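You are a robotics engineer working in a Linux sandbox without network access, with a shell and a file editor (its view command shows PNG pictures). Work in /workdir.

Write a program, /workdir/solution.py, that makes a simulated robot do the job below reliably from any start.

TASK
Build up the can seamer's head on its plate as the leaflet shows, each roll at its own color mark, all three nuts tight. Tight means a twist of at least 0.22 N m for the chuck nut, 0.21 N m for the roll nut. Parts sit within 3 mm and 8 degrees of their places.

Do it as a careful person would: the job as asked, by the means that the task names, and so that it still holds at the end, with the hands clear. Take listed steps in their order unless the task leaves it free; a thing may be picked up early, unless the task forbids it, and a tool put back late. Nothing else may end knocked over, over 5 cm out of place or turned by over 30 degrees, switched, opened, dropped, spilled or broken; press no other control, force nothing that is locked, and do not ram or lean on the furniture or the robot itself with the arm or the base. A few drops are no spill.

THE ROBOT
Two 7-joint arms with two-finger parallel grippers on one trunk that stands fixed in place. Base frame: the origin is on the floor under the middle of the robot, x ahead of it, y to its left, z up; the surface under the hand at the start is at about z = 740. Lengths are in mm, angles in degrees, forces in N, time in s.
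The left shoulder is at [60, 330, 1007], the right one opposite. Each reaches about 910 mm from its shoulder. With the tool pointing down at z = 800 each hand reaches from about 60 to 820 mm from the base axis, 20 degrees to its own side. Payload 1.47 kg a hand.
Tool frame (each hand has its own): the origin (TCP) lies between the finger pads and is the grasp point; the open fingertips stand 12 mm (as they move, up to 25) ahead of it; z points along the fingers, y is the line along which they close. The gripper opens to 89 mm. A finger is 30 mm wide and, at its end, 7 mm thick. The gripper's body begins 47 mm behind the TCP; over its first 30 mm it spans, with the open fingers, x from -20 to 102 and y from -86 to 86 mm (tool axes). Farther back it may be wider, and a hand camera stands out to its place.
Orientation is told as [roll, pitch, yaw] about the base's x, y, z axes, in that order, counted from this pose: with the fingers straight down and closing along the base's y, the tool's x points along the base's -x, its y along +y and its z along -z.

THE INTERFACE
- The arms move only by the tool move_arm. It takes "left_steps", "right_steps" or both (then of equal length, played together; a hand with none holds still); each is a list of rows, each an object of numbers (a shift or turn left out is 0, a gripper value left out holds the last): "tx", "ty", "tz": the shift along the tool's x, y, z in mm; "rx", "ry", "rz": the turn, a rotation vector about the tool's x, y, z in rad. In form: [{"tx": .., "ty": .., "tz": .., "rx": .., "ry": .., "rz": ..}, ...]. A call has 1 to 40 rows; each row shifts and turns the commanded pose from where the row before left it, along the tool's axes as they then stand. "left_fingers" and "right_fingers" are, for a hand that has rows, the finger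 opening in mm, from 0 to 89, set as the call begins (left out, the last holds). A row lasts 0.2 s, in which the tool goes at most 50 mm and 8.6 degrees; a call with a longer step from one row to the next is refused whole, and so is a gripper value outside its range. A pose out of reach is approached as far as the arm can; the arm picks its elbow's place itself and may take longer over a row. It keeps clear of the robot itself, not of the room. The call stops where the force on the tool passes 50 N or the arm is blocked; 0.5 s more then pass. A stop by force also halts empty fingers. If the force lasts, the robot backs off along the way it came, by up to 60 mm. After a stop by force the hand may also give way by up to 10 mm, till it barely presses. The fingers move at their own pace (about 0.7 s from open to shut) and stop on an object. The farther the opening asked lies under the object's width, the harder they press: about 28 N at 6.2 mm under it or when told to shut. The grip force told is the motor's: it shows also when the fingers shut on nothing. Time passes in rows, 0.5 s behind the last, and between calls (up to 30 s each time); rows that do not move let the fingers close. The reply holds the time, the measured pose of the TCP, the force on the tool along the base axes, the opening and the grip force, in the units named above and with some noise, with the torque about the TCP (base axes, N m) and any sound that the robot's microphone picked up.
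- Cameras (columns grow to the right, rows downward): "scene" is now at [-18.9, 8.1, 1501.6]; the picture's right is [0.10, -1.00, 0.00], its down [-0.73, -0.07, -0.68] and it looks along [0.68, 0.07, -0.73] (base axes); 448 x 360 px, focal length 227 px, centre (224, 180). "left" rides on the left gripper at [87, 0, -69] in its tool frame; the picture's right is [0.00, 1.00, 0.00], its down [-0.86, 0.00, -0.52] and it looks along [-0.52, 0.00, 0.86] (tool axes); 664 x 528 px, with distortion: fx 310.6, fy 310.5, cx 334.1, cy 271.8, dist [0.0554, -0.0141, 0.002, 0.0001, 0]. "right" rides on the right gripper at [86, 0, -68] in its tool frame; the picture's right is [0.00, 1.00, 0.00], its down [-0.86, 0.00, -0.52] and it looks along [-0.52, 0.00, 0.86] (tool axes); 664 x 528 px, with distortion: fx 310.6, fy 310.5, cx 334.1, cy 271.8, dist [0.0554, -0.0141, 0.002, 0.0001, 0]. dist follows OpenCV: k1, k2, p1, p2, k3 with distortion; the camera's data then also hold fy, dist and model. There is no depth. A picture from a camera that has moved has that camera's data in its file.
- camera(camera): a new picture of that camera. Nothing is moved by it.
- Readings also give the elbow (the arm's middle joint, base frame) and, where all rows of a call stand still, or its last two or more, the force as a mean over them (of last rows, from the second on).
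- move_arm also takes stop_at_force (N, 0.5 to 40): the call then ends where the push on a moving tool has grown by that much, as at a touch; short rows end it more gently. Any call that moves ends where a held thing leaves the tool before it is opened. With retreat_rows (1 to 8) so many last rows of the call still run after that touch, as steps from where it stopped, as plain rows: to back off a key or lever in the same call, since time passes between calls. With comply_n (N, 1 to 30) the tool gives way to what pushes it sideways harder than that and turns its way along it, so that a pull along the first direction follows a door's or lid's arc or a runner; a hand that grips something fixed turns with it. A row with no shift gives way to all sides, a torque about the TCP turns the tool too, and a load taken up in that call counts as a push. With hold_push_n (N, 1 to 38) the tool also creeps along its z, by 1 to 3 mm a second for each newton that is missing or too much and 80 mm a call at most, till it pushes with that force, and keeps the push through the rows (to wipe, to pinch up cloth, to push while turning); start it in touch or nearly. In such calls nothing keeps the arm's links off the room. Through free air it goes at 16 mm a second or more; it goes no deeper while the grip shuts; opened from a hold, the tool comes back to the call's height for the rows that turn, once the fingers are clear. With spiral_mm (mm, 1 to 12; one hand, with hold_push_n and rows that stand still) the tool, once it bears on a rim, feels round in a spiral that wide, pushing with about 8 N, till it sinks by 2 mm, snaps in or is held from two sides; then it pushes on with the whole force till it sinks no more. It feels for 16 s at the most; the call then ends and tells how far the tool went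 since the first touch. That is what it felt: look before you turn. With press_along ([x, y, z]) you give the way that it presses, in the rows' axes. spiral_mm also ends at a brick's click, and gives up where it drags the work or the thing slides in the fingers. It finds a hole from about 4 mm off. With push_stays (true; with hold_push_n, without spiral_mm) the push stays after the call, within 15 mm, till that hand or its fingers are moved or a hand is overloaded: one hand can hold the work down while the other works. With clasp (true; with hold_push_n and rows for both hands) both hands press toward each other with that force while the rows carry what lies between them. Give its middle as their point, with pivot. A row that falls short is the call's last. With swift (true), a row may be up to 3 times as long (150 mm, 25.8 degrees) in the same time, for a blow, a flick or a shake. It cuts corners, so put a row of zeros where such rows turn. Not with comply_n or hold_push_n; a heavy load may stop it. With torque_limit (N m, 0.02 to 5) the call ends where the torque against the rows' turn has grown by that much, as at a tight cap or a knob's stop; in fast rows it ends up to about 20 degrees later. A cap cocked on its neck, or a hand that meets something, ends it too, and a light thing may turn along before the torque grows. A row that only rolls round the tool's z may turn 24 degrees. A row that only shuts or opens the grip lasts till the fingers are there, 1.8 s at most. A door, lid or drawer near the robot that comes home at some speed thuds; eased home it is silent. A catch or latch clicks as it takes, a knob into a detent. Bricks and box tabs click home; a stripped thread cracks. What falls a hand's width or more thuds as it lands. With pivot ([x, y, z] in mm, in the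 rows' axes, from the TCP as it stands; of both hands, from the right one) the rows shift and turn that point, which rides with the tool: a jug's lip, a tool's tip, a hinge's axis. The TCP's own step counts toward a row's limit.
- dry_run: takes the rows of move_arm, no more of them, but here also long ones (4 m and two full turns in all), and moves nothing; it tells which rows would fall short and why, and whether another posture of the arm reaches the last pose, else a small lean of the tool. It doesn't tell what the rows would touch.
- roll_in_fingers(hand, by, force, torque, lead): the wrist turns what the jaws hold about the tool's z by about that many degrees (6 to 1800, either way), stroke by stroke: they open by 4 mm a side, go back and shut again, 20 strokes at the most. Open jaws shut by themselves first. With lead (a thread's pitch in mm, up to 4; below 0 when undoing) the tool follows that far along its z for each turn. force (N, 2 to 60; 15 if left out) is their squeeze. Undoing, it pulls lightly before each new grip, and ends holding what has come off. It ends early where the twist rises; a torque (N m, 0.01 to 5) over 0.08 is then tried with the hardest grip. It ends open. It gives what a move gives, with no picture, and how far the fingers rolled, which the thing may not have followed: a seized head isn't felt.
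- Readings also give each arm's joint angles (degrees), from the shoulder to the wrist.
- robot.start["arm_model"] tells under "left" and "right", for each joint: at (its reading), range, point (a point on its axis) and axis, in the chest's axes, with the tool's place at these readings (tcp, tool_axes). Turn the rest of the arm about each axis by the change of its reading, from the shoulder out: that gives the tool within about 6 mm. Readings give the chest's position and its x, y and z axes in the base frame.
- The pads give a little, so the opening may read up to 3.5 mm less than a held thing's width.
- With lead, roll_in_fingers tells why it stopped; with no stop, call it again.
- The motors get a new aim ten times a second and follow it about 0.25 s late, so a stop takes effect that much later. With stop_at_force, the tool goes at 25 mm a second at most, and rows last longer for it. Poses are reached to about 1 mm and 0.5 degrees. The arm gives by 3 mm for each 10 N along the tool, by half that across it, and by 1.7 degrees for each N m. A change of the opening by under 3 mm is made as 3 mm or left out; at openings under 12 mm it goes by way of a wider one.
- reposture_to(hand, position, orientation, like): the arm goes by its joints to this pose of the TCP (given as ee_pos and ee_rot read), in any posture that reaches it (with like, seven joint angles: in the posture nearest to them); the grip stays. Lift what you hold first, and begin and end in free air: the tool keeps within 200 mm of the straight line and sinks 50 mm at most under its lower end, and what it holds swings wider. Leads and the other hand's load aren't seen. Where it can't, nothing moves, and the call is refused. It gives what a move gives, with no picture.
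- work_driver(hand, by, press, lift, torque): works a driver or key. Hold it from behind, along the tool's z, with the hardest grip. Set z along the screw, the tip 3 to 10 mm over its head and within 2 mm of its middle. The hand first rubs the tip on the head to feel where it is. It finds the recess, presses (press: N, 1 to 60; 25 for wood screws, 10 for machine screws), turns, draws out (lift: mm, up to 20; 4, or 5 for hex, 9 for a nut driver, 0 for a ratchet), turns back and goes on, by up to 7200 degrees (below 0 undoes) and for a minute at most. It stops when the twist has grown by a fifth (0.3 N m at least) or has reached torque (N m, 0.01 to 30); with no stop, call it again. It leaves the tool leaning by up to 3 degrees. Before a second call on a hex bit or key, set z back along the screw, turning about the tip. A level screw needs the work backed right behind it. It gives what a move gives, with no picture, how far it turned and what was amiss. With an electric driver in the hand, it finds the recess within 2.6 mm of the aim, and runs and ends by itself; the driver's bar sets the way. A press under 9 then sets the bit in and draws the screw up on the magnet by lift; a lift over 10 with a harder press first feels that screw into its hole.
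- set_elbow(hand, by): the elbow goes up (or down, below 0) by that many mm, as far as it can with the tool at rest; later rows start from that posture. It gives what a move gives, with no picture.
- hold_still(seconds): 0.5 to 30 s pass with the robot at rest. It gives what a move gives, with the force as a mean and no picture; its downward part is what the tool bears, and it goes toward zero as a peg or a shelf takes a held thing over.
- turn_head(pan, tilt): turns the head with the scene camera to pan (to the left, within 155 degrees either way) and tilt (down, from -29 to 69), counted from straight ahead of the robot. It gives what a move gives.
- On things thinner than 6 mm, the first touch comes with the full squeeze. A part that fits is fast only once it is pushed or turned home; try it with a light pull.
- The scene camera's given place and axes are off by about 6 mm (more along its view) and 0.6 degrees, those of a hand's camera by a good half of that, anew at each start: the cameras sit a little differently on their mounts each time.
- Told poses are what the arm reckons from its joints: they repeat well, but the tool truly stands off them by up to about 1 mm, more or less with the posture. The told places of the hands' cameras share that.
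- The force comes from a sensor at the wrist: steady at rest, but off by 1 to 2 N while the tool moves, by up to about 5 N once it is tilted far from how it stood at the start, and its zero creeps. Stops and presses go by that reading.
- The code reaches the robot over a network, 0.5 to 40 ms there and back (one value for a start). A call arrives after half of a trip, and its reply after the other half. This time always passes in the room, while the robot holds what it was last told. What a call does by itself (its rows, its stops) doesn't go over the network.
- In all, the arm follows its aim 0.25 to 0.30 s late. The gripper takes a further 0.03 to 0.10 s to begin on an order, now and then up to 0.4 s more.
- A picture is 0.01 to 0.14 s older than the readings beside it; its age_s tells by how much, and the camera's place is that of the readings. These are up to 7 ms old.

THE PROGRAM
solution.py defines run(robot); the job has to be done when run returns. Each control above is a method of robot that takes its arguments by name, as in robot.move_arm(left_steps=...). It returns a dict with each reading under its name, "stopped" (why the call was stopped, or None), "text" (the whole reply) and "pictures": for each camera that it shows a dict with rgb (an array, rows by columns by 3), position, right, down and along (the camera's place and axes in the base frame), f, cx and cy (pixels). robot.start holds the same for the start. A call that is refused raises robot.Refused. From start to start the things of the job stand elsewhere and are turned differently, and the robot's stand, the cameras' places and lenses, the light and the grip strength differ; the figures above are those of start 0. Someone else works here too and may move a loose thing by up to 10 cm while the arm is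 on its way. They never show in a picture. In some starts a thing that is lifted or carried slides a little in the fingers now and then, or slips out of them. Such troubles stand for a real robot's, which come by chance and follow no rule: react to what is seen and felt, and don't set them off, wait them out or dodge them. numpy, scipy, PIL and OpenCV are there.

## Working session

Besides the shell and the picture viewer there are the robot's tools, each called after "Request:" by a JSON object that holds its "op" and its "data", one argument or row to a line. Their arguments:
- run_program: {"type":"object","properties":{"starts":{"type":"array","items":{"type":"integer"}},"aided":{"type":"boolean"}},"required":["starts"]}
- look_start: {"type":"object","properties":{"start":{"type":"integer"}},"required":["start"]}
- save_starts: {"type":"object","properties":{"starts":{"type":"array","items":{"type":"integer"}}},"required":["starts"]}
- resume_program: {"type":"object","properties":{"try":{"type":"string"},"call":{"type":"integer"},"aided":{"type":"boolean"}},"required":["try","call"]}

Start 0 reads:
clock: 0.0
left_ee_pos: [444.3, 129.0, 1031.5]
left_ee_rot: [0.1, 0.0, 0.0]
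left_wrist_force: [0.0, 0.0, 0.0]
left_wrist_torque: [0.0, 0.0, 0.0]
left_gripper_width: 88.7
left_grasp_force: 0.2
left_joint angles: [52.2, -9.5, -22.7, 115.7, -3.8, 73.2, -149.2]
left_elbow: [75.8, 343.2, 1304.0]
right_ee_pos: [397.4, -237.0, 1098.2]
right_ee_rot: [0.0, -0.1, 0.0]
right_wrist_force: [0.0, 0.0, 0.0]
right_wrist_torque: [0.0, 0.0, 0.0]
right_gripper_width: 88.7
right_grasp_force: 0.0
right_joint angles: [77.2, -37.9, -42.2, 117.7, -24.4, 92.1, -139.3]
right_elbow: [60.9, -483.0, 1262.0]
chest position: [0.1, -0.1, 1007.0]
chest axes: [[1.0, -0.0002, 0.0], [0.0002, 1.0, 0.0], [0.0, 0.0, 1.0]]
head pan, tilt: [5.6, 47.2]
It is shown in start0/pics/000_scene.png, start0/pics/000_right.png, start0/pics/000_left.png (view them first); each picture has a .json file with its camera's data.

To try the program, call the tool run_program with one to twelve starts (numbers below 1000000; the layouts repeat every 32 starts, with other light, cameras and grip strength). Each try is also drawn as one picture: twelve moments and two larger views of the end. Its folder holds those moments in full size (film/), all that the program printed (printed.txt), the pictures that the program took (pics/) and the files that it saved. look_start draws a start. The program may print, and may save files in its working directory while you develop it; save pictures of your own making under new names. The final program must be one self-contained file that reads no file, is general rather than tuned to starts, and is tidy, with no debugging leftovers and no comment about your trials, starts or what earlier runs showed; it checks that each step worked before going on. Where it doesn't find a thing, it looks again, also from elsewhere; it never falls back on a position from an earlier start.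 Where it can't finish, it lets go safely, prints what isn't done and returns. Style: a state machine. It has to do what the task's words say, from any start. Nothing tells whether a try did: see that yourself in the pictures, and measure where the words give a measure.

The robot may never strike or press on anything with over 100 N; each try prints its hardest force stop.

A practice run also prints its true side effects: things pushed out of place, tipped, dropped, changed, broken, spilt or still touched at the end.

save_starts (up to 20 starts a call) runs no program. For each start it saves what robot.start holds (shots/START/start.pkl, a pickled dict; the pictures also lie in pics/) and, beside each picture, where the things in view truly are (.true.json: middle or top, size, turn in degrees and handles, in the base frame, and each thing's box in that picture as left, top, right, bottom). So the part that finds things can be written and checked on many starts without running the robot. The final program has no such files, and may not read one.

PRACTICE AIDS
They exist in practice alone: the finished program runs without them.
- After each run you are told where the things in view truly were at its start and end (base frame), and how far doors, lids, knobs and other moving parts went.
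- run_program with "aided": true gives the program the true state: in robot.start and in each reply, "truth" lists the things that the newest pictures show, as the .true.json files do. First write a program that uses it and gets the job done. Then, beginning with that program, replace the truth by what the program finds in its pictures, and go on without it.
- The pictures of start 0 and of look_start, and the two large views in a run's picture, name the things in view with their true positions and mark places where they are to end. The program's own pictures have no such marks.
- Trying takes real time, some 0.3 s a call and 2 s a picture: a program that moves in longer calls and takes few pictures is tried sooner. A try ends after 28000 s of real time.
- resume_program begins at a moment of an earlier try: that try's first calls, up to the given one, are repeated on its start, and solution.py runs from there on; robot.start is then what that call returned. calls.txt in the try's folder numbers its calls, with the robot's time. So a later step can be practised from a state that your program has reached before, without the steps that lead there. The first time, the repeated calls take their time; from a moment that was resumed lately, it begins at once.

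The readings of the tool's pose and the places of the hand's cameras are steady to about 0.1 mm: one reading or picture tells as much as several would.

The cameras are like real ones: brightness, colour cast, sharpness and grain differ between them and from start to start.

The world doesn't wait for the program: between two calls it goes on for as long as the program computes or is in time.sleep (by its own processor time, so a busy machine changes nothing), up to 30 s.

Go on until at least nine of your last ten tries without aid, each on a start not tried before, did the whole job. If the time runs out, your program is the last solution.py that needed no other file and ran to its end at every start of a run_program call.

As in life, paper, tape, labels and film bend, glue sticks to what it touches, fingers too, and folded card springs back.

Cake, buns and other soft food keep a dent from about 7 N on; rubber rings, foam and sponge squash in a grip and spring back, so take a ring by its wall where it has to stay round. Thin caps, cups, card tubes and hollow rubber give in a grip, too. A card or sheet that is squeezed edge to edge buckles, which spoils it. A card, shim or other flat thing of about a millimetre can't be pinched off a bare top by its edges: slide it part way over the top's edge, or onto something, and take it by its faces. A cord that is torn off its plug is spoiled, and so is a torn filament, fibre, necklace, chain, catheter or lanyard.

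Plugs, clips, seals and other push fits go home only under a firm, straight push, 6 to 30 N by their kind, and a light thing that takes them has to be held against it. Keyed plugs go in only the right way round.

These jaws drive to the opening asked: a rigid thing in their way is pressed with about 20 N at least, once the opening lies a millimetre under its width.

```bash
cd /workdir; ls -laR . | head -50; cat start0/pics/*.json; nproc; free -g; python3 -V
```

```text
.:
total 16
drwxr-xr-x  4 agent agent 4096 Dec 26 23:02 .
drwxr-xr-x 22 root  root  4096 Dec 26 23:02 ..
drwxr-xr-x  2 agent agent 4096 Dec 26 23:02 pics
drwxr-xr-x  3 agent agent 4096 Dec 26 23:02 start0

./pics:
total 8
drwxr-xr-x 2 agent agent 4096 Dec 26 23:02 .
drwxr-xr-x 4 agent agent 4096 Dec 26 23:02 ..

./start0:
total 12
drwxr-xr-x 3 agent agent 4096 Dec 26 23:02 .
drwxr-xr-x 4 agent agent 4096 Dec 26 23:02 ..
drwxr-xr-x 2 agent agent 4096 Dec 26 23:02 pics

./start0/pics:
total 1096
drwxr-xr-x 2 agent agent   4096 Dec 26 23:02 .
drwxr-xr-x 3 agent agent   4096 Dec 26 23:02 ..
-rw-r--r-- 1 agent agent    270 Jan  1  1970 000_left.json
-rw-r--r-- 1 agent agent 480643 Jan  1  1970 000_left.png
-rw-r--r-- 1 agent agent    273 Jan  1  1970 000_right.json
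-rw-r--r-- 1 agent agent 376257 Jan  1  1970 000_right.png
-rw-r--r-- 1 agent agent    192 Jan  1  1970 000_scene.json
-rw-r--r-- 1 agent agent 238936 Jan  1  1970 000_scene.png
{"position": [358.4, 129.5, 1101.2], "right": [0.0035, 1.0, 0.0014], "down": [0.8565, -0.0037, 0.5161], "along": [0.5161, -0.0006, -0.8565], "f": 310.6, "cx": 334.1, "cy": 271.8, "fy": 310.5, "dist": [0.0554, -0.0141, 0.002, 0.0001, 0], "model": "radial", "age_s": 0.11}{"position": [310.9, -236.3, 1165.1], "right": [0.0023, 1.0, -0.0003], "down": [0.8558, -0.0017, 0.5174], "along": [0.5174, -0.0015, -0.8558], "f": 310.6, "cx": 334.1, "cy": 271.8, "fy": 310.5, "dist": [0.0554, -0.0141, 0.002, 0.0001, 0], "model": "radial", "age_s": 0.104}{"position": [-18.9, 8.1, 1501.6], "right": [0.0966, -0.9953, 0.0], "down": [-0.73, -0.0708, -0.6798], "along": [0.6766, 0.0656, -0.7334], "f": 227.0, "cx": 224.0, "cy": 180.0, "age_s": 0.098}2
               total        used        free      shared  buff/cache   available
Mem:               3           0           3           0           0           3
Swap:              0           0           0
Python 3.13.15
```

View /workdir/start0/pics/000_scene.png

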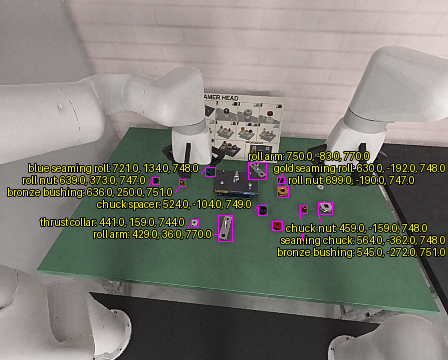

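View /workdir/start0/pics/000_right.png

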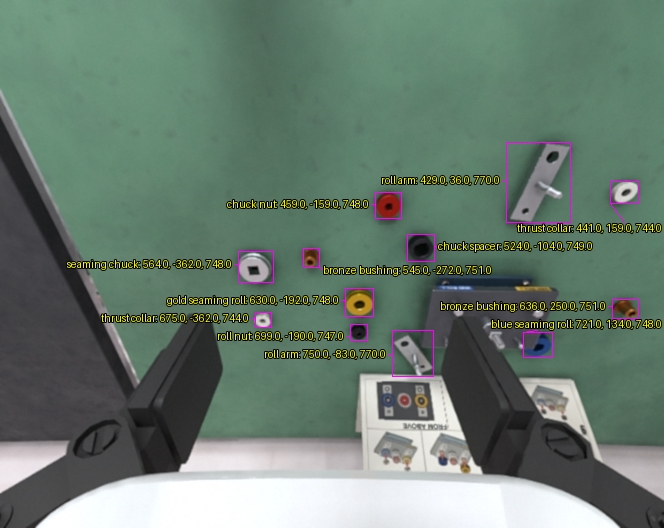

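View /workdir/start0/pics/000_left.png

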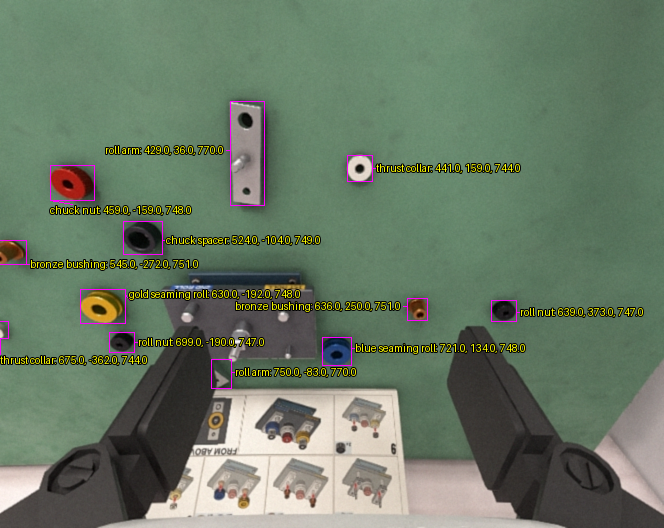

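Request:
{"op": "save_starts", "data": {
  "starts": [0,1,2,3,4,5,6,7,8,9,10,11,12,13,14,15]
}}

```text
shots/0: start.pkl, pics/000_scene.true.json, pics/000_right.true.json, pics/000_left.true.json
shots/1: start.pkl, pics/000_scene.true.json, pics/000_right.true.json, pics/000_left.true.json
shots/2: start.pkl, pics/000_scene.true.json, pics/000_right.true.json, pics/000_left.true.json
shots/3: start.pkl, pics/000_scene.true.json, pics/000_right.true.json, pics/000_left.true.json
shots/4: start.pkl, pics/000_scene.true.json, pics/000_right.true.json, pics/000_left.true.json
shots/5: start.pkl, pics/000_scene.true.json, pics/000_right.true.json, pics/000_left.true.json
shots/6: start.pkl, pics/000_scene.true.json, pics/000_right.true.json, pics/000_left.true.json
shots/7: start.pkl, pics/000_scene.true.json, pics/000_right.true.json, pics/000_left.true.json
shots/8: start.pkl, pics/000_scene.true.json, pics/000_right.true.json, pics/000_left.true.json
shots/9: start.pkl, pics/000_scene.true.json, pics/000_right.true.json, pics/000_left.true.json
shots/10: start.pkl, pics/000_scene.true.json, pics/000_right.true.json, pics/000_left.true.json
shots/11: start.pkl, pics/000_scene.true.json, pics/000_right.true.json, pics/000_left.true.json
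shots/12: start.pkl, pics/000_scene.true.json, pics/000_right.true.json, pics/000_left.true.json
shots/13: start.pkl, pics/000_scene.true.json, pics/000_right.true.json, pics/000_left.true.json
shots/14: start.pkl, pics/000_scene.true.json, pics/000_right.true.json, pics/000_left.true.json
shots/15: start.pkl, pics/000_scene.true.json, pics/000_right.true.json, pics/000_left.true.json
```

Request:
{"op": "look_start", "data": {
  "start": 1
}}

```text
clock: 0.0
left_ee_pos: [395.6, 239.9, 1040.7]
left_ee_rot: [0.0, 0.0, 0.0]
left_wrist_force: [0.0, 0.0, 0.0]
left_wrist_torque: [0.0, 0.0, 0.0]
left_gripper_width: 88.8
left_grasp_force: 0.1
left_joint angles: [36.0, -27.0, -17.0, 129.3, -7.8, 76.9, -157.4]
left_elbow: [-2.1, 394.0, 1291.0]
right_ee_pos: [434.0, -159.7, 1036.9]
right_ee_rot: [0.0, 0.0, 0.0]
right_wrist_force: [0.0, 0.0, 0.0]
right_wrist_torque: [0.0, 0.0, 0.0]
right_gripper_width: 88.8
right_grasp_force: 0.1
right_joint angles: [82.9, -21.9, -49.8, 118.6, -17.1, 76.6, -140.7]
right_elbow: [90.0, -412.0, 1291.1]
chest position: [0.0, 0.0, 1007.0]
chest axes: [[1.0, -0.0002, 0.0], [0.0002, 1.0, 0.0], [0.0, 0.0, 1.0]]
head pan, tilt: [16.7, 39.5]
pictures: runs/002_start1/pics/000_scene.png, runs/002_start1/pics/000_right.png, runs/002_start1/pics/000_left.png
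```

```bash
cd /workdir; cat shots/0/pics/000_scene.true.json; echo; python3 -c "
import pickle
s=pickle.load(open('shots/0/start.pkl','rb'))
for k,v in s.items():
    if k=='pictures':
        for c,p in v.items(): print(c,{a:(b if a!='rgb' else b.shape) for a,b in p.items()})
    else: print(k,v)
"; ls -R shots/0; pip list 2>/dev/null
```

```text
{"time_s": 0.0, "things": [{"name": "chuck spacer", "centre": [524.0, -104.0, 749.0], "size": [36.0, 36.0, 19.0], "yaw": 45.0, "tilt": 0, "foot_top_z": [740.0, 759.0], "box": [258, 205, 267, 215]}, {"name": "seaming chuck", "centre": [564.0, -362.0, 748.0], "size": [52.0, 52.0, 17.0], "yaw": 4.0, "tilt": 0, "foot_top_z": [740.0, 757.0], "box": [318, 202, 332, 214]}, {"name": "roll arm", "centre": [429.0, 36.0, 770.0], "size": [30.0, 100.0, 60.0], "yaw": -98.0, "tilt": 0, "foot_top_z": [740.0, 800.0], "box": [218, 215, 232, 241]}, {"name": "bronze bushing", "centre": [636.0, 250.0, 751.0], "size": [26.0, 26.0, 23.0], "yaw": -24.0, "tilt": 0, "foot_top_z": [740.0, 763.0], "box": [179, 179, 185, 186]}, {"name": "gold seaming roll", "centre": [630.0, -192.0, 748.0], "size": [46.0, 46.0, 17.0], "yaw": -147.0, "tilt": 0, "foot_top_z": [740.0, 757.0], "box": [277, 186, 288, 197]}, {"name": "thrust collar", "centre": [441.0, 159.0, 744.0], "size": [27.0, 27.0, 8.0], "yaw": 124.0, "tilt": 0, "foot_top_z": [740.0, 748.0], "box": [191, 219, 198, 226]}, {"name": "roll arm", "centre": [750.0, -83.0, 770.0], "size": [30.0, 100.0, 60.0], "yaw": -55.0, "tilt": 0, "foot_top_z": [740.0, 800.0], "box": [248, 162, 266, 179]}, {"name": "bronze bushing", "centre": [545.0, -272.0, 751.0], "size": [26.0, 26.0, 23.0], "yaw": -47.0, "tilt": 0, "foot_top_z": [740.0, 763.0], "box": [300, 205, 307, 213]}, {"name": "blue seaming roll", "centre": [721.0,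 134.0, 748.0], "size": [46.0, 46.0, 17.0], "yaw": 19.0, "tilt": 0, "foot_top_z": [740.0, 757.0], "box": [205, 167, 215, 176]}, {"name": "thrust collar", "centre": [675.0, -362.0, 744.0], "size": [27.0, 27.0, 8.0], "yaw": -97.0, "tilt": 0, "foot_top_z": [740.0, 748.0]}, {"name": "chuck nut", "centre": [459.0, -159.0, 748.0], "size": [34.0, 34.0, 16.0], "yaw": -26.0, "tilt": 0, "foot_top_z": [740.0, 756.0], "box": [272, 221, 282, 230]}, {"name": "roll nut", "centre": [639.0, 373.0, 747.0], "size": [28.0, 28.0, 14.0], "yaw": -62.0, "tilt": 0, "foot_top_z": [740.0, 754.0], "box": [152, 177, 159, 184]}, {"name": "roll nut", "centre": [699.0, -190.0, 747.0], "size": [28.0, 28.0, 14.0], "yaw": -44.0, "tilt": 0, "foot_top_z": [740.0, 754.0], "box": [277, 177, 284, 183]}]}
stopped None
text clock: 0.0
left_ee_pos: [444.3, 129.0, 1031.5]
left_ee_rot: [0.1, 0.0, 0.0]
left_wrist_force: [0.0, 0.0, 0.0]
left_wrist_torque: [0.0, 0.0, 0.0]
left_gripper_width: 88.7
left_grasp_force: 0.2
left_joint angles: [52.2, -9.5, -22.7, 115.7, -3.8, 73.2, -149.2]
left_elbow: [75.8, 343.2, 1304.0]
right_ee_pos: [397.4, -237.0, 1098.2]
right_ee_rot: [0.0, -0.1, 0.0]
right_wrist_force: [0.0, 0.0, 0.0]
right_wrist_torque: [0.0, 0.0, 0.0]
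right_gripper_width: 88.7
right_grasp_force: 0.0
right_joint angles: [77.2, -37.9, -42.2, 117.7, -24.4, 92.1, -139.3]
right_elbow: [60.9, -483.0, 1262.0]
chest position: [0.1, -0.1, 1007.0]
chest axes: [[1.0, -0.0002, 0.0], [0.0002, 1.0, 0.0], [0.0, 0.0, 1.0]]
head pan, tilt: [5.6, 47.2]
clock 0.0
left_ee_pos [444.3, 129.0, 1031.5]
left_ee_rot [0.1, 0.0, 0.0]
left_wrist_force [0.0, 0.0, 0.0]
left_wrist_torque [0.0, 0.0, 0.0]
left_gripper_width 88.7
left_grasp_force 0.2
left_joint angles [52.2, -9.5, -22.7, 115.7, -3.8, 73.2, -149.2]
left_elbow [75.8, 343.2, 1304.0]
right_ee_pos [397.4, -237.0, 1098.2]
right_ee_rot [0.0, -0.1, 0.0]
right_wrist_force [0.0, 0.0, 0.0]
right_wrist_torque [0.0, 0.0, 0.0]
right_gripper_width 88.7
right_grasp_force 0.0
right_joint angles [77.2, -37.9, -42.2, 117.7, -24.4, 92.1, -139.3]
right_elbow [60.9, -483.0, 1262.0]
chest position [0.1, -0.1, 1007.0]
chest axes [[1.0, -0.0002, 0.0], [0.0002, 1.0, 0.0], [0.0, 0.0, 1.0]]
head pan, tilt [5.6, 47.2]
scene {'position': array([ -18.9,    8.1, 1501.6]), 'right': array([ 0.0966, -0.9953,  0.    ]), 'down': array([-0.73  , -0.0708, -0.6798]), 'along': array([ 0.6766,  0.0656, -0.7334]), 'f': 227.0, 'cx': 224.0, 'cy': 180.0, 'age_s': 0.098, 'rgb': (360, 448, 3)}
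right {'position': array([ 310.9, -236.3, 1165.1]), 'right': array([ 2.3e-03,  1.0e+00, -3.0e-04]), 'down': array([ 0.8558, -0.0017,  0.5174]), 'along': array([ 0.5174, -0.0015, -0.8558]), 'f': 310.6, 'cx': 334.1, 'cy': 271.8, 'fy': 310.5, 'dist': array([ 0.0554, -0.0141,  0.002 ,  0.0001,  0.    ]), 'model': 'radial', 'age_s': 0.104, 'rgb': (528, 664, 3)}
left {'position': array([ 358.4,  129.5, 1101.2]), 'right': array([0.0035, 1.    , 0.0014]), 'down': array([ 0.8565, -0.0037,  0.5161]), 'along': array([ 5.161e-01, -6.000e-04, -8.565e-01]), 'f': 310.6, 'cx': 334.1, 'cy': 271.8, 'fy': 310.5, 'dist': array([ 0.0554, -0.0141,  0.002 ,  0.0001,  0.    ]), 'model': 'radial', 'age_s': 0.11, 'rgb': (528, 664, 3)}
arm_model {'left': {'at': [52.19, -9.46, -22.74, 115.68, -3.85, 73.17, -149.19], 'range': [[-175.0, 175.0], [-116.0, 118.0], [-175.0, 175.0], [-3.0, 181.0], [-175.0, 175.0], [-95.0, 178.0], [-175.0, 175.0]], 'point': [[60.0, 330.0, 0.0], [60.0, 330.0, 0.0], [30.5, 368.0, 289.0], [75.8, 342.7, 297.0], [379.1, 167.7, 271.3], [379.1, 167.7, 271.3], [444.3, 128.8, 174.2]], 'axis': [[0.0, 0.0, -1.0], [0.7901, 0.613, 0.0], [0.1007, -0.1298, -0.9864], [0.4949, 0.8666, -0.0635], [-0.8215, 0.4905, 0.2909], [0.5128, 0.8585, 0.0007], [0.0008, -0.0013, 1.0]], 'slides': [False, False, False, False, False, False, False], 'tcp': [444.2, 129.0, 24.4], 'tool_axes': [[-1.0, 0.0007, 0.0008], [0.0007, 1.0, 0.0013], [-0.0008, 0.0013, -1.0]]}, 'right': {'at': [77.19, -37.92, -42.18, 117.72, -24.44, 92.06, -139.32], 'range': [[-175.0, 175.0], [-116.0, 118.0], [-175.0, 175.0], [-3.0, 181.0], [-175.0, 175.0], [-95.0, 178.0], [-175.0, 175.0]], 'point': [[60.0, -330.0, 0.0], [60.0, -330.0, 0.0], [20.1, -505.6, 231.2], [61.3, -483.5, 255.1], [339.7, -286.2, 338.0], [339.7, -286.2, 338.0], [397.4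, -236.7, 241.0]], 'axis': [[0.0, 0.0, 1.0], [-0.9751, 0.2218, 0.0], [-0.1363, -0.5992, 0.7889], [-0.6051, 0.6809, 0.4126], [0.7578, 0.6515, 0.0362], [-0.6519, 0.7583, -0.001], [0.0009, -0.0005, -1.0]], 'slides': [False, False, False, False, False, False, False], 'tcp': [397.6, -236.8, 91.2], 'tool_axes': [[-1.0, -0.0001, -0.0009], [-0.0001, 1.0, -0.0005], [0.0009, -0.0005, -1.0]]}}
shots/0:
pics
start.pkl

shots/0/pics:
000_left.json
000_left.png
000_left.true.json
000_right.json
000_right.png
000_right.true.json
000_scene.json
000_scene.png
000_scene.true.json
```

View /workdir/runs/002_start1/pics/000_scene.png

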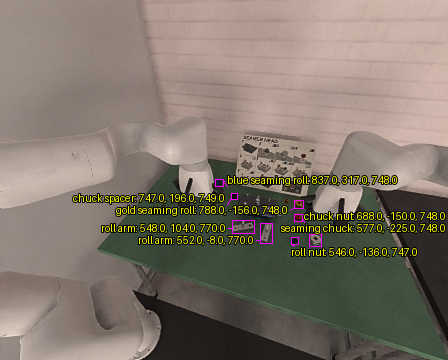

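View /workdir/runs/002_start1/pics/000_left.png

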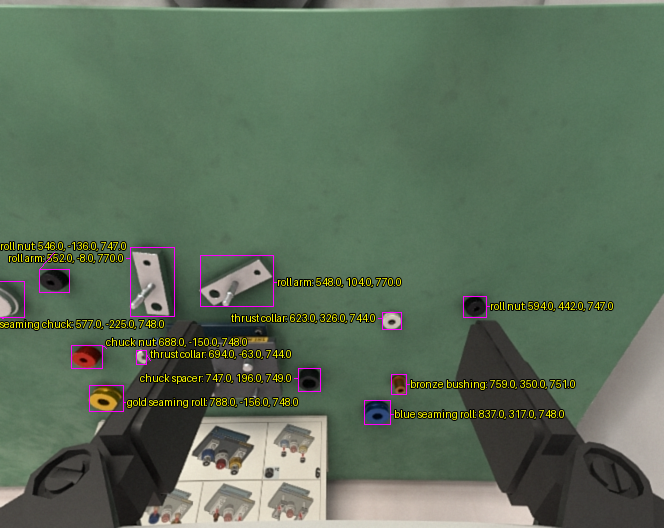

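```bash
cd /workdir; cat > montage.py <<'E'
import pickle, numpy as np, cv2, json, glob
ims=[]
for i in range(16):
    s=pickle.load(open(f'shots/{i}/start.pkl','rb'))
    im=s['pictures']['scene']['rgb'].copy()
    cv2.putText(im,str(i),(5,25),0,0.8,(255,0,0),2)
    ims.append(im)
    T={}
    for c in ['scene','left','right']:
        for t in json.load(open(f'shots/{i}/pics/000_{c}.true.json'))['things']:
            T[(t['name'],tuple(t['centre']))]=t
    print(i,s['left_ee_pos'],s['right_ee_pos'],s['head pan, tilt'],s['chest position'],len(T))
    for k in sorted(T): print('   ',k,T[k]['size'],T[k]['yaw'],T[k]['tilt'],T[k]['foot_top_z'])
m=np.vstack([np.hstack(ims[r*4:r*4+4]) for r in range(4)])
cv2.imwrite('pics/m.png',m[:,:,::-1])
E
python3 montage.py
```

```text
0 [444.3, 129.0, 1031.5] [397.4, -237.0, 1098.2] [5.6, 47.2] [0.1, -0.1, 1007.0] 13
    ('blue seaming roll', (721.0, 134.0, 748.0)) [46.0, 46.0, 17.0] 19.0 0 [740.0, 757.0]
    ('bronze bushing', (545.0, -272.0, 751.0)) [26.0, 26.0, 23.0] -47.0 0 [740.0, 763.0]
    ('bronze bushing', (636.0, 250.0, 751.0)) [26.0, 26.0, 23.0] -24.0 0 [740.0, 763.0]
    ('chuck nut', (459.0, -159.0, 748.0)) [34.0, 34.0, 16.0] -26.0 0 [740.0, 756.0]
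    ('chuck spacer', (524.0, -104.0, 749.0)) [36.0, 36.0, 19.0] 45.0 0 [740.0, 759.0]
    ('gold seaming roll', (630.0, -192.0, 748.0)) [46.0, 46.0, 17.0] -147.0 0 [740.0, 757.0]
    ('roll arm', (429.0, 36.0, 770.0)) [30.0, 100.0, 60.0] -98.0 0 [740.0, 800.0]
    ('roll arm', (750.0, -83.0, 770.0)) [30.0, 100.0, 60.0] -55.0 0 [740.0, 800.0]
    ('roll nut', (639.0, 373.0, 747.0)) [28.0, 28.0, 14.0] -62.0 0 [740.0, 754.0]
    ('roll nut', (699.0, -190.0, 747.0)) [28.0, 28.0, 14.0] -44.0 0 [740.0, 754.0]
    ('seaming chuck', (564.0, -362.0, 748.0)) [52.0, 52.0, 17.0] 4.0 0 [740.0, 757.0]
    ('thrust collar', (441.0, 159.0, 744.0)) [27.0, 27.0, 8.0] 124.0 0 [740.0, 748.0]
    ('thrust collar', (675.0, -362.0, 744.0)) [27.0, 27.0, 8.0] -97.0 0 [740.0, 748.0]
1 [395.6, 239.9, 1040.7] [434.0, -159.7, 1036.9] [16.7, 39.5] [0.0, 0.0, 1007.0] 13
    ('blue seaming roll', (837.0, 317.0, 748.0)) [46.0, 46.0, 17.0] 164.0 0 [740.0, 757.0]
    ('bronze bushing', (759.0, 350.0, 751.0)) [26.0, 26.0, 23.0] -111.0 0 [740.0, 763.0]
    ('bronze bushing', (790.0, -91.0, 751.0)) [26.0, 26.0, 23.0] -144.0 0 [740.0, 763.0]
    ('chuck nut', (688.0, -150.0, 748.0)) [34.0, 34.0, 16.0] 169.0 0 [740.0, 756.0]
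    ('chuck spacer', (747.0, 196.0, 749.0)) [36.0, 36.0, 19.0] 15.0 0 [740.0, 759.0]
    ('gold seaming roll', (788.0, -156.0, 748.0)) [46.0, 46.0, 17.0] 96.0 0 [740.0, 757.0]
    ('roll arm', (548.0, 104.0, 770.0)) [30.0, 100.0, 60.0] 29.0 0 [740.0, 800.0]
    ('roll arm', (552.0, -8.0, 770.0)) [30.0, 100.0, 60.0] 83.0 0 [740.0, 800.0]
    ('roll nut', (546.0, -136.0, 747.0)) [28.0, 28.0, 14.0] 176.0 0 [740.0, 754.0]
    ('roll nut', (594.0, 442.0, 747.0)) [28.0, 28.0, 14.0] 145.0 0 [740.0, 754.0]
    ('seaming chuck', (577.0, -225.0, 748.0)) [52.0, 52.0, 17.0] 137.0 0 [740.0, 757.0]
    ('thrust collar', (623.0, 326.0, 744.0)) [27.0, 27.0, 8.0] 132.0 0 [740.0, 748.0]
    ('thrust collar', (694.0, -63.0, 744.0)) [27.0, 27.0, 8.0] 172.0 0 [740.0, 748.0]
2 [461.8, 654.8, 1021.7] [408.1, -219.7, 1027.4] [-1.2, 54.5] [0.2, 0.1, 1007.0] 13
    ('blue seaming roll', (791.0, 314.0, 748.0)) [46.0, 46.0, 17.0] -85.0 0 [740.0, 757.0]
    ('bronze bushing', (608.0, 211.0, 751.0)) [26.0, 26.0, 23.0] -74.0 0 [740.0, 763.0]
    ('bronze bushing', (729.0, 106.0, 751.0)) [26.0, 26.0, 23.0] 40.0 0 [740.0, 763.0]
    ('chuck nut', (668.0, -205.0, 748.0)) [34.0, 34.0, 16.0] 162.0 0 [740.0, 756.0]
    ('chuck spacer', (514.0, -2.0, 749.0)) [36.0, 36.0, 19.0] 65.0 0 [740.0, 759.0]
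    ('gold seaming roll', (648.0, -78.0, 748.0)) [46.0, 46.0, 17.0] -165.0 0 [740.0, 757.0]
    ('roll arm', (708.0, 204.0, 770.0)) [30.0, 100.0, 60.0] -81.0 0 [740.0, 800.0]
    ('roll arm', (751.0, -12.0, 770.0)) [30.0, 100.0, 60.0] 114.0 0 [740.0, 800.0]
    ('roll nut', (582.0, -366.0, 747.0)) [28.0, 28.0, 14.0] -75.0 0 [740.0, 754.0]
    ('roll nut', (677.0, 267.0, 747.0)) [28.0, 28.0, 14.0] -83.0 0 [740.0, 754.0]
    ('seaming chuck', (442.0, 144.0, 748.0)) [52.0, 52.0, 17.0] 143.0 0 [740.0, 757.0]
    ('thrust collar', (593.0, -152.0, 744.0)) [27.0, 27.0, 8.0] 22.0 0 [740.0, 748.0]
    ('thrust collar', (639.0, 347.0, 744.0)) [27.0, 27.0, 8.0] -134.0 0 [740.0, 748.0]
3 [384.1, 76.1, 1061.8] [397.6, -235.9, 1105.2] [6.0, 54.0] [-0.0, 0.1, 1006.9] 13
    ('blue seaming roll', (689.0, 230.0, 748.0)) [46.0, 46.0, 17.0] 100.0 0 [740.0, 757.0]
    ('bronze bushing', (497.0, -69.0, 751.0)) [26.0, 26.0, 23.0] 40.0 0 [740.0, 763.0]
    ('bronze bushing', (519.0, 60.0, 751.0)) [26.0, 26.0, 23.0] 95.0 0 [740.0, 763.0]
    ('chuck nut', (495.0, -147.0, 748.0)) [34.0, 34.0, 16.0] 47.0 0 [740.0, 756.0]
    ('chuck spacer', (743.0, 48.0, 749.0)) [36.0, 36.0, 19.0] 142.0 0 [740.0, 759.0]
    ('gold seaming roll', (732.0, -132.0, 748.0)) [46.0, 46.0, 17.0] -113.0 0 [740.0, 757.0]
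    ('roll arm', (575.0, 231.0, 770.0)) [30.0, 100.0, 60.0] -107.0 0 [740.0, 800.0]
    ('roll arm', (586.0, -306.0, 770.0)) [30.0, 100.0, 60.0] 88.0 0 [740.0, 800.0]
    ('roll nut', (545.0, 455.0, 747.0)) [28.0, 28.0, 14.0] -63.0 0 [740.0, 754.0]
    ('roll nut', (578.0, -219.0, 747.0)) [28.0, 28.0, 14.0] -175.0 0 [740.0, 754.0]
    ('seaming chuck', (459.0, 17.0, 748.0)) [52.0, 52.0, 17.0] 94.0 0 [740.0, 757.0]
    ('thrust collar', (347.0, -158.0, 744.0)) [27.0, 27.0, 8.0] -81.0 0 [740.0, 748.0]
    ('thrust collar', (573.0, 320.0, 744.0)) [27.0, 27.0, 8.0] -41.0 0 [740.0, 748.0]
4 [350.7, 173.7, 1106.7] [374.6, -114.1, 1119.1] [9.7, 52.0] [0.1, -0.1, 1007.1] 13
    ('blue seaming roll', (706.0, 323.0, 748.0)) [46.0, 46.0, 17.0] 54.0 0 [740.0, 757.0]
    ('bronze bushing', (482.0, 253.0, 751.0)) [26.0, 26.0, 23.0] 4.0 0 [740.0, 763.0]
    ('bronze bushing', (659.0, -158.0, 751.0)) [26.0, 26.0, 23.0] -43.0 0 [740.0, 763.0]
    ('chuck nut', (452.0, -109.0, 748.0)) [34.0, 34.0, 16.0] 95.0 0 [740.0, 756.0]
    ('chuck spacer', (517.0, 341.0, 749.0)) [36.0, 36.0, 19.0] -91.0 0 [740.0, 759.0]
    ('gold seaming roll', (640.0, -86.0, 748.0)) [46.0, 46.0, 17.0] -59.0 0 [740.0, 757.0]
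    ('roll arm', (613.0, 270.0, 770.0)) [30.0, 100.0, 60.0] -164.0 0 [740.0, 800.0]
    ('roll arm', (682.0, -231.0, 770.0)) [30.0, 100.0, 60.0] 118.0 0 [740.0, 800.0]
    ('roll nut', (505.0, 453.0, 747.0)) [28.0, 28.0, 14.0] 59.0 0 [740.0, 754.0]
    ('roll nut', (558.0, -198.0, 747.0)) [28.0, 28.0, 14.0] 158.0 0 [740.0, 754.0]
    ('seaming chuck', (557.0, -55.0, 748.0)) [52.0, 52.0, 17.0] 152.0 0 [740.0, 757.0]
    ('thrust collar', (396.0, 14.0, 744.0)) [27.0, 27.0, 8.0] -168.0 0 [740.0, 748.0]
    ('thrust collar', (825.0, 420.0, 744.0)) [27.0, 27.0, 8.0] 44.0 0 [740.0, 748.0]
5 [387.7, 55.4, 1080.5] [399.2, -234.2, 1104.7] [-12.5, 52.7] [0.1, -0.0, 1007.1] 13
    ('blue seaming roll', (639.0, 132.0, 748.0)) [46.0, 46.0, 17.0] 101.0 0 [740.0, 757.0]
    ('bronze bushing', (457.0, 105.0, 751.0)) [26.0, 26.0, 23.0] -1.0 0 [740.0, 763.0]
    ('bronze bushing', (511.0, 10.0, 751.0)) [26.0, 26.0, 23.0] -141.0 0 [740.0, 763.0]
    ('chuck nut', (480.0, -221.0, 748.0)) [34.0, 34.0, 16.0] 175.0 0 [740.0, 756.0]
    ('chuck spacer', (532.0, 94.0, 749.0)) [36.0, 36.0, 19.0] -161.0 0 [740.0, 759.0]
    ('gold seaming roll', (643.0, -280.0, 748.0)) [46.0, 46.0, 17.0] -117.0 0 [740.0, 757.0]
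    ('roll arm', (505.0, -115.0, 770.0)) [30.0, 100.0, 60.0] -41.0 0 [740.0, 800.0]
    ('roll arm', (726.0, 107.0, 770.0)) [30.0, 100.0, 60.0] 18.0 0 [740.0, 800.0]
    ('roll nut', (562.0, 167.0, 747.0)) [28.0, 28.0, 14.0] 155.0 0 [740.0, 754.0]
    ('roll nut', (595.0, -430.0, 747.0)) [28.0, 28.0, 14.0] 62.0 0 [740.0, 754.0]
    ('seaming chuck', (387.0, -282.0, 748.0)) [52.0, 52.0, 17.0] -152.0 0 [740.0, 757.0]
    ('thrust collar', (563.0, -315.0, 744.0)) [27.0, 27.0, 8.0] 11.0 0 [740.0, 748.0]
    ('thrust collar', (685.0, -155.0, 744.0)) [27.0, 27.0, 8.0] 15.0 0 [740.0, 748.0]
6 [462.3, 17.0, 1029.9] [436.8, -449.8, 1124.5] [-9.0, 47.5] [-0.1, 0.0, 1007.0] 12
    ('blue seaming roll', (843.0, 166.0, 748.0)) [46.0, 46.0, 17.0] 121.0 0 [740.0, 757.0]
    ('bronze bushing', (610.0, -462.0, 751.0)) [26.0, 26.0, 23.0] 68.0 0 [740.0, 763.0]
    ('bronze bushing', (795.0, -133.0, 751.0)) [26.0, 26.0, 23.0] 54.0 0 [740.0, 763.0]
    ('chuck nut', (564.0, -328.0, 748.0)) [34.0, 34.0, 16.0] 102.0 0 [740.0, 756.0]
    ('chuck spacer', (514.0, 60.0, 749.0)) [36.0, 36.0, 19.0] -144.0 0 [740.0, 759.0]
    ('gold seaming roll', (770.0, -251.0, 748.0)) [46.0, 46.0, 17.0] 96.0 0 [740.0, 757.0]
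    ('roll arm', (722.0, -518.0, 770.0)) [30.0, 100.0, 60.0] -30.0 0 [740.0, 800.0]
    ('roll arm', (743.0, 126.0, 770.0)) [30.0, 100.0, 60.0] 27.0 0 [740.0, 800.0]
    ('roll nut', (622.0, 117.0, 747.0)) [28.0, 28.0, 14.0] -104.0 0 [740.0, 754.0]
    ('roll nut', (755.0, -393.0, 747.0)) [28.0, 28.0, 14.0] -68.0 0 [740.0, 754.0]
    ('seaming chuck', (523.0, -64.0, 748.0)) [52.0, 52.0, 17.0] 68.0 0 [740.0, 757.0]
    ('thrust collar', (642.0, -281.0, 744.0)) [27.0, 27.0, 8.0] 32.0 0 [740.0, 748.0]
7 [414.8, 205.4, 1092.8] [378.5, -99.8, 1073.2] [-14.9, 53.9] [-0.1, -0.1, 1006.9] 13
    ('blue seaming roll', (773.0, 194.0, 748.0)) [46.0, 46.0, 17.0] 81.0 0 [740.0, 757.0]
    ('bronze bushing', (545.0, -340.0, 751.0)) [26.0, 26.0, 23.0] -145.0 0 [740.0, 763.0]
    ('bronze bushing', (748.0, 126.0, 751.0)) [26.0, 26.0, 23.0] 47.0 0 [740.0, 763.0]
    ('chuck nut', (559.0, -277.0, 748.0)) [34.0, 34.0, 16.0] 44.0 0 [740.0, 756.0]
    ('chuck spacer', (386.0, 255.0, 749.0)) [36.0, 36.0, 19.0] 115.0 0 [740.0, 759.0]
    ('gold seaming roll', (649.0, -177.0, 748.0)) [46.0, 46.0, 17.0] -137.0 0 [740.0, 757.0]
    ('roll arm', (446.0, 123.0, 770.0)) [30.0, 100.0, 60.0] -110.0 0 [740.0, 800.0]
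    ('roll arm', (513.0, 226.0, 770.0)) [30.0, 100.0, 60.0] -55.0 0 [740.0, 800.0]
    ('roll nut', (617.0, 294.0, 747.0)) [28.0, 28.0, 14.0] -53.0 0 [740.0, 754.0]
    ('roll nut', (646.0, -310.0, 747.0)) [28.0, 28.0, 14.0] 51.0 0 [740.0, 754.0]
    ('seaming chuck', (435.0, -224.0, 748.0)) [52.0, 52.0, 17.0] 36.0 0 [740.0, 757.0]
    ('thrust collar', (465.0, -37.0, 744.0)) [27.0, 27.0, 8.0] -180.0 0 [740.0, 748.0]
    ('thrust collar', (673.0, 175.0, 744.0)) [27.0, 27.0, 8.0] 165.0 0 [740.0, 748.0]
8 [381.8, 87.1, 1111.0] [545.6, -315.2, 1024.9] [3.0, 48.6] [-0.2, -0.1, 1007.0] 13
    ('blue seaming roll', (762.0, 302.0, 748.0)) [46.0, 46.0, 17.0] 165.0 0 [740.0, 757.0]
    ('bronze bushing', (683.0, -370.0, 751.0)) [26.0, 26.0, 23.0] -140.0 0 [740.0, 763.0]
    ('bronze bushing', (702.0, 225.0, 751.0)) [26.0, 26.0, 23.0] -44.0 0 [740.0, 763.0]
    ('chuck nut', (624.0, -159.0, 748.0)) [34.0, 34.0, 16.0] 79.0 0 [740.0, 756.0]
    ('chuck spacer', (664.0, -81.0, 749.0)) [36.0, 36.0, 19.0] 173.0 0 [740.0, 759.0]
    ('gold seaming roll', (738.0, -182.0, 748.0)) [46.0, 46.0, 17.0] 110.0 0 [740.0, 757.0]
    ('roll arm', (580.0, 217.0, 770.0)) [30.0, 100.0, 60.0] -59.0 0 [740.0, 800.0]
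    ('roll arm', (811.0, -334.0, 770.0)) [30.0, 100.0, 60.0] 91.0 0 [740.0, 800.0]
    ('roll nut', (576.0, 309.0, 747.0)) [28.0, 28.0, 14.0] -42.0 0 [740.0, 754.0]
    ('roll nut', (665.0, -264.0, 747.0)) [28.0, 28.0, 14.0] -162.0 0 [740.0, 754.0]
    ('seaming chuck', (472.0, 116.0, 748.0)) [52.0, 52.0, 17.0] -72.0 0 [740.0, 757.0]
    ('thrust collar', (496.0, -258.0, 744.0)) [27.0, 27.0, 8.0] -17.0 0 [740.0, 748.0]
    ('thrust collar', (641.0, 442.0, 744.0)) [27.0, 27.0, 8.0] -129.0 0 [740.0, 748.0]
9 [367.0, 136.7, 1122.8] [355.8, -163.6, 1106.0] [5.0, 50.2] [0.1, 0.0, 1006.9] 13
    ('blue seaming roll', (780.0, 237.0, 748.0)) [46.0, 46.0, 17.0] 80.0 0 [740.0, 757.0]
    ('bronze bushing', (455.0, 27.0, 751.0)) [26.0, 26.0, 23.0] -94.0 0 [740.0, 763.0]
    ('bronze bushing', (778.0, 33.0, 751.0)) [26.0, 26.0, 23.0] -148.0 0 [740.0, 763.0]
    ('chuck nut', (559.0, -213.0, 748.0)) [34.0, 34.0, 16.0] -99.0 0 [740.0, 756.0]
    ('chuck spacer', (692.0, 383.0, 749.0)) [36.0, 36.0, 19.0] 28.0 0 [740.0, 759.0]
    ('gold seaming roll', (771.0, -194.0, 748.0)) [46.0, 46.0, 17.0] 39.0 0 [740.0, 757.0]
    ('roll arm', (526.0, 272.0, 770.0)) [30.0, 100.0, 60.0] 64.0 0 [740.0, 800.0]
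    ('roll arm', (649.0, -67.0, 770.0)) [30.0, 100.0, 60.0] -21.0 0 [740.0, 800.0]
    ('roll nut', (623.0, 388.0, 747.0)) [28.0, 28.0, 14.0] 79.0 0 [740.0, 754.0]
    ('roll nut', (684.0, -272.0, 747.0)) [28.0, 28.0, 14.0] 18.0 0 [740.0, 754.0]
    ('seaming chuck', (732.0, -83.0, 748.0)) [52.0, 52.0, 17.0] 150.0 0 [740.0, 757.0]
    ('thrust collar', (546.0, 449.0, 744.0)) [27.0, 27.0, 8.0] -156.0 0 [740.0, 748.0]
    ('thrust collar', (567.0, -120.0, 744.0)) [27.0, 27.0, 8.0] -75.0 0 [740.0, 748.0]
10 [408.5, 217.7, 1035.2] [430.8, -169.5, 1070.1] [9.9, 50.3] [-0.1, 0.0, 1007.0] 13
    ('blue seaming roll', (674.0, 419.0, 748.0)) [46.0, 46.0, 17.0] 112.0 0 [740.0, 757.0]
    ('bronze bushing', (499.0, -44.0, 751.0)) [26.0, 26.0, 23.0] -118.0 0 [740.0, 763.0]
    ('bronze bushing', (757.0, -43.0, 751.0)) [26.0, 26.0, 23.0] 27.0 0 [740.0, 763.0]
    ('chuck nut', (556.0, -94.0, 748.0)) [34.0, 34.0, 16.0] -61.0 0 [740.0, 756.0]
    ('chuck spacer', (761.0, 119.0, 749.0)) [36.0, 36.0, 19.0] 92.0 0 [740.0, 759.0]
    ('gold seaming roll', (669.0, -106.0, 748.0)) [46.0, 46.0, 17.0] -101.0 0 [740.0, 757.0]
    ('roll arm', (525.0, 317.0, 770.0)) [30.0, 100.0, 60.0] 28.0 0 [740.0, 800.0]
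    ('roll arm', (547.0, 93.0, 770.0)) [30.0, 100.0, 60.0] 19.0 0 [740.0, 800.0]
    ('roll nut', (565.0, 518.0, 747.0)) [28.0, 28.0, 14.0] 148.0 0 [740.0, 754.0]
    ('roll nut', (747.0, -187.0, 747.0)) [28.0, 28.0, 14.0] 162.0 0 [740.0, 754.0]
    ('seaming chuck', (634.0, -307.0, 748.0)) [52.0, 52.0, 17.0] 166.0 0 [740.0, 757.0]
    ('thrust collar', (434.0, 151.0, 744.0)) [27.0, 27.0, 8.0] -167.0 0 [740.0, 748.0]
    ('thrust collar', (644.0, -19.0, 744.0)) [27.0, 27.0, 8.0] -172.0 0 [740.0, 748.0]
11 [349.7, 176.8, 1118.6] [367.5, -135.6, 1113.6] [10.7, 49.4] [-0.0, -0.1, 1007.0] 13
    ('blue seaming roll', (716.0, 308.0, 748.0)) [46.0, 46.0, 17.0] 15.0 0 [740.0, 757.0]
    ('bronze bushing', (515.0, 276.0, 751.0)) [26.0, 26.0, 23.0] 28.0 0 [740.0, 763.0]
    ('bronze bushing', (521.0, -12.0, 751.0)) [26.0, 26.0, 23.0] -137.0 0 [740.0, 763.0]
    ('chuck nut', (506.0, -126.0, 748.0)) [34.0, 34.0, 16.0] -20.0 0 [740.0, 756.0]
    ('chuck spacer', (491.0, 142.0, 749.0)) [36.0, 36.0, 19.0] 42.0 0 [740.0, 759.0]
    ('gold seaming roll', (766.0, -126.0, 748.0)) [46.0, 46.0, 17.0] -109.0 0 [740.0, 757.0]
    ('roll arm', (728.0, -26.0, 770.0)) [30.0, 100.0, 60.0] 172.0 0 [740.0, 800.0]
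    ('roll arm', (795.0, 403.0, 770.0)) [30.0, 100.0, 60.0] -111.0 0 [740.0, 800.0]
    ('roll nut', (605.0, 537.0, 747.0)) [28.0, 28.0, 14.0] -15.0 0 [740.0, 754.0]
    ('roll nut', (688.0, -214.0, 747.0)) [28.0, 28.0, 14.0] 80.0 0 [740.0, 754.0]
    ('seaming chuck', (635.0, -28.0, 748.0)) [52.0, 52.0, 17.0] -27.0 0 [740.0, 757.0]
    ('thrust collar', (609.0, 399.0, 744.0)) [27.0, 27.0, 8.0] 153.0 0 [740.0, 748.0]
    ('thrust collar', (610.0, -126.0, 744.0)) [27.0, 27.0, 8.0] 20.0 0 [740.0, 748.0]
12 [362.6, 147.8, 1088.5] [434.0, -160.2, 1060.3] [6.0, 49.6] [-0.1, -0.0, 1007.2] 13
    ('blue seaming roll', (708.0, 259.0, 748.0)) [46.0, 46.0, 17.0] 89.0 0 [740.0, 757.0]
    ('bronze bushing', (423.0, -45.0, 751.0)) [26.0, 26.0, 23.0] -75.0 0 [740.0, 763.0]
    ('bronze bushing', (759.0, 27.0, 751.0)) [26.0, 26.0, 23.0] 100.0 0 [740.0, 763.0]
    ('chuck nut', (544.0, -197.0, 748.0)) [34.0, 34.0, 16.0] -20.0 0 [740.0, 756.0]
    ('chuck spacer', (608.0, 326.0, 749.0)) [36.0, 36.0, 19.0] 136.0 0 [740.0, 759.0]
    ('gold seaming roll', (659.0, -59.0, 748.0)) [46.0, 46.0, 17.0] -133.0 0 [740.0, 757.0]
    ('roll arm', (464.0, 420.0, 770.0)) [30.0, 100.0, 60.0] 56.0 0 [740.0, 800.0]
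    ('roll arm', (779.0, -330.0, 770.0)) [30.0, 100.0, 60.0] -151.0 0 [740.0, 800.0]
    ('roll nut', (643.0, -175.0, 747.0)) [28.0, 28.0, 14.0] -75.0 0 [740.0, 754.0]
    ('roll nut', (679.0, 429.0, 747.0)) [28.0, 28.0, 14.0] 172.0 0 [740.0, 754.0]
    ('seaming chuck', (477.0, 150.0, 748.0)) [52.0, 52.0, 17.0] 71.0 0 [740.0, 757.0]
    ('thrust collar', (481.0, 18.0, 744.0)) [27.0, 27.0, 8.0] 175.0 0 [740.0, 748.0]
    ('thrust collar', (766.0, 191.0, 744.0)) [27.0, 27.0, 8.0] 20.0 0 [740.0, 748.0]
13 [352.3, 171.1, 1121.0] [415.8, -204.3, 1049.5] [7.5, 50.9] [0.1, 0.0, 1006.9] 13
    ('blue seaming roll', (674.0, 301.0, 748.0)) [46.0, 46.0, 17.0] -61.0 0 [740.0, 757.0]
    ('bronze bushing', (618.0, -118.0, 751.0)) [26.0, 26.0, 23.0] 15.0 0 [740.0, 763.0]
    ('bronze bushing', (651.0, 170.0, 751.0)) [26.0, 26.0, 23.0] 144.0 0 [740.0, 763.0]
    ('chuck nut', (586.0, -266.0, 748.0)) [34.0, 34.0, 16.0] -98.0 0 [740.0, 756.0]
    ('chuck spacer', (568.0, 174.0, 749.0)) [36.0, 36.0, 19.0] -44.0 0 [740.0, 759.0]
    ('gold seaming roll', (797.0, -186.0, 748.0)) [46.0, 46.0, 17.0] -52.0 0 [740.0, 757.0]
    ('roll arm', (462.0, -45.0, 770.0)) [30.0, 100.0, 60.0] -162.0 0 [740.0, 800.0]
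    ('roll arm', (663.0, 428.0, 770.0)) [30.0, 100.0, 60.0] -173.0 0 [740.0, 800.0]
    ('roll nut', (484.0, 347.0, 747.0)) [28.0, 28.0, 14.0] 15.0 0 [740.0, 754.0]
    ('roll nut', (673.0, -164.0, 747.0)) [28.0, 28.0, 14.0] 69.0 0 [740.0, 754.0]
    ('seaming chuck', (464.0, 129.0, 748.0)) [52.0, 52.0, 17.0] -21.0 0 [740.0, 757.0]
    ('thrust collar', (466.0, -175.0, 744.0)) [27.0, 27.0, 8.0] -103.0 0 [740.0, 748.0]
    ('thrust collar', (555.0, 236.0, 744.0)) [27.0, 27.0, 8.0] 68.0 0 [740.0, 748.0]
14 [440.9, 141.9, 1064.8] [363.4, -286.9, 1080.0] [-3.4, 50.4] [-0.1, 0.0, 1007.0] 13
    ('blue seaming roll', (724.0, 149.0, 748.0)) [46.0, 46.0, 17.0] 110.0 0 [740.0, 757.0]
    ('bronze bushing', (624.0, 105.0, 751.0)) [26.0, 26.0, 23.0] 52.0 0 [740.0, 763.0]
    ('bronze bushing', (744.0, 257.0, 751.0)) [26.0, 26.0, 23.0] -128.0 0 [740.0, 763.0]
    ('chuck nut', (482.0, -127.0, 748.0)) [34.0, 34.0, 16.0] -120.0 0 [740.0, 756.0]
    ('chuck spacer', (476.0, 115.0, 749.0)) [36.0, 36.0, 19.0] -133.0 0 [740.0, 759.0]
    ('gold seaming roll', (693.0, -254.0, 748.0)) [46.0, 46.0, 17.0] 177.0 0 [740.0, 757.0]
    ('roll arm', (565.0, -277.0, 770.0)) [30.0, 100.0, 60.0] -7.0 0 [740.0, 800.0]
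    ('roll arm', (773.0, -130.0, 770.0)) [30.0, 100.0, 60.0] -170.0 0 [740.0, 800.0]
    ('roll nut', (440.0, 220.0, 747.0)) [28.0, 28.0, 14.0] -96.0 0 [740.0, 754.0]
    ('roll nut', (655.0, -427.0, 747.0)) [28.0, 28.0, 14.0] -63.0 0 [740.0, 754.0]
    ('seaming chuck', (596.0, -168.0, 748.0)) [52.0, 52.0, 17.0] 18.0 0 [740.0, 757.0]
    ('thrust collar', (575.0, 318.0, 744.0)) [27.0, 27.0, 8.0] 125.0 0 [740.0, 748.0]
    ('thrust collar', (764.0, -339.0, 744.0)) [27.0, 27.0, 8.0] 89.0 0 [740.0, 748.0]
15 [382.5, 83.4, 1055.9] [405.0, -224.1, 1064.0] [1.8, 50.4] [-0.1, 0.2, 1007.0] 13
    ('blue seaming roll', (690.0, 204.0, 748.0)) [46.0, 46.0, 17.0] -131.0 0 [740.0, 757.0]
    ('bronze bushing', (515.0, 115.0, 751.0)) [26.0, 26.0, 23.0] 125.0 0 [740.0, 763.0]
    ('bronze bushing', (766.0, 320.0, 751.0)) [26.0, 26.0, 23.0] -118.0 0 [740.0, 763.0]
    ('chuck nut', (639.0, -236.0, 748.0)) [34.0, 34.0, 16.0] 4.0 0 [740.0, 756.0]
    ('chuck spacer', (594.0, -66.0, 749.0)) [36.0, 36.0, 19.0] 162.0 0 [740.0, 759.0]
    ('gold seaming roll', (783.0, -244.0, 748.0)) [46.0, 46.0, 17.0] 140.0 0 [740.0, 757.0]
    ('roll arm', (723.0, -116.0, 770.0)) [30.0, 100.0, 60.0] -110.0 0 [740.0, 800.0]
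    ('roll arm', (764.0, -11.0, 770.0)) [30.0, 100.0, 60.0] -175.0 0 [740.0, 800.0]
    ('roll nut', (595.0, -383.0, 747.0)) [28.0, 28.0, 14.0] 38.0 0 [740.0, 754.0]
    ('roll nut', (623.0, 226.0, 747.0)) [28.0, 28.0, 14.0] -93.0 0 [740.0, 754.0]
    ('seaming chuck', (771.0, -330.0, 748.0)) [52.0, 52.0, 17.0] 69.0 0 [740.0, 757.0]
    ('thrust collar', (479.0, -288.0, 744.0)) [27.0, 27.0, 8.0] -74.0 0 [740.0, 748.0]
    ('thrust collar', (601.0, 301.0, 744.0)) [27.0, 27.0, 8.0] 1.0 0 [740.0, 748.0]
```

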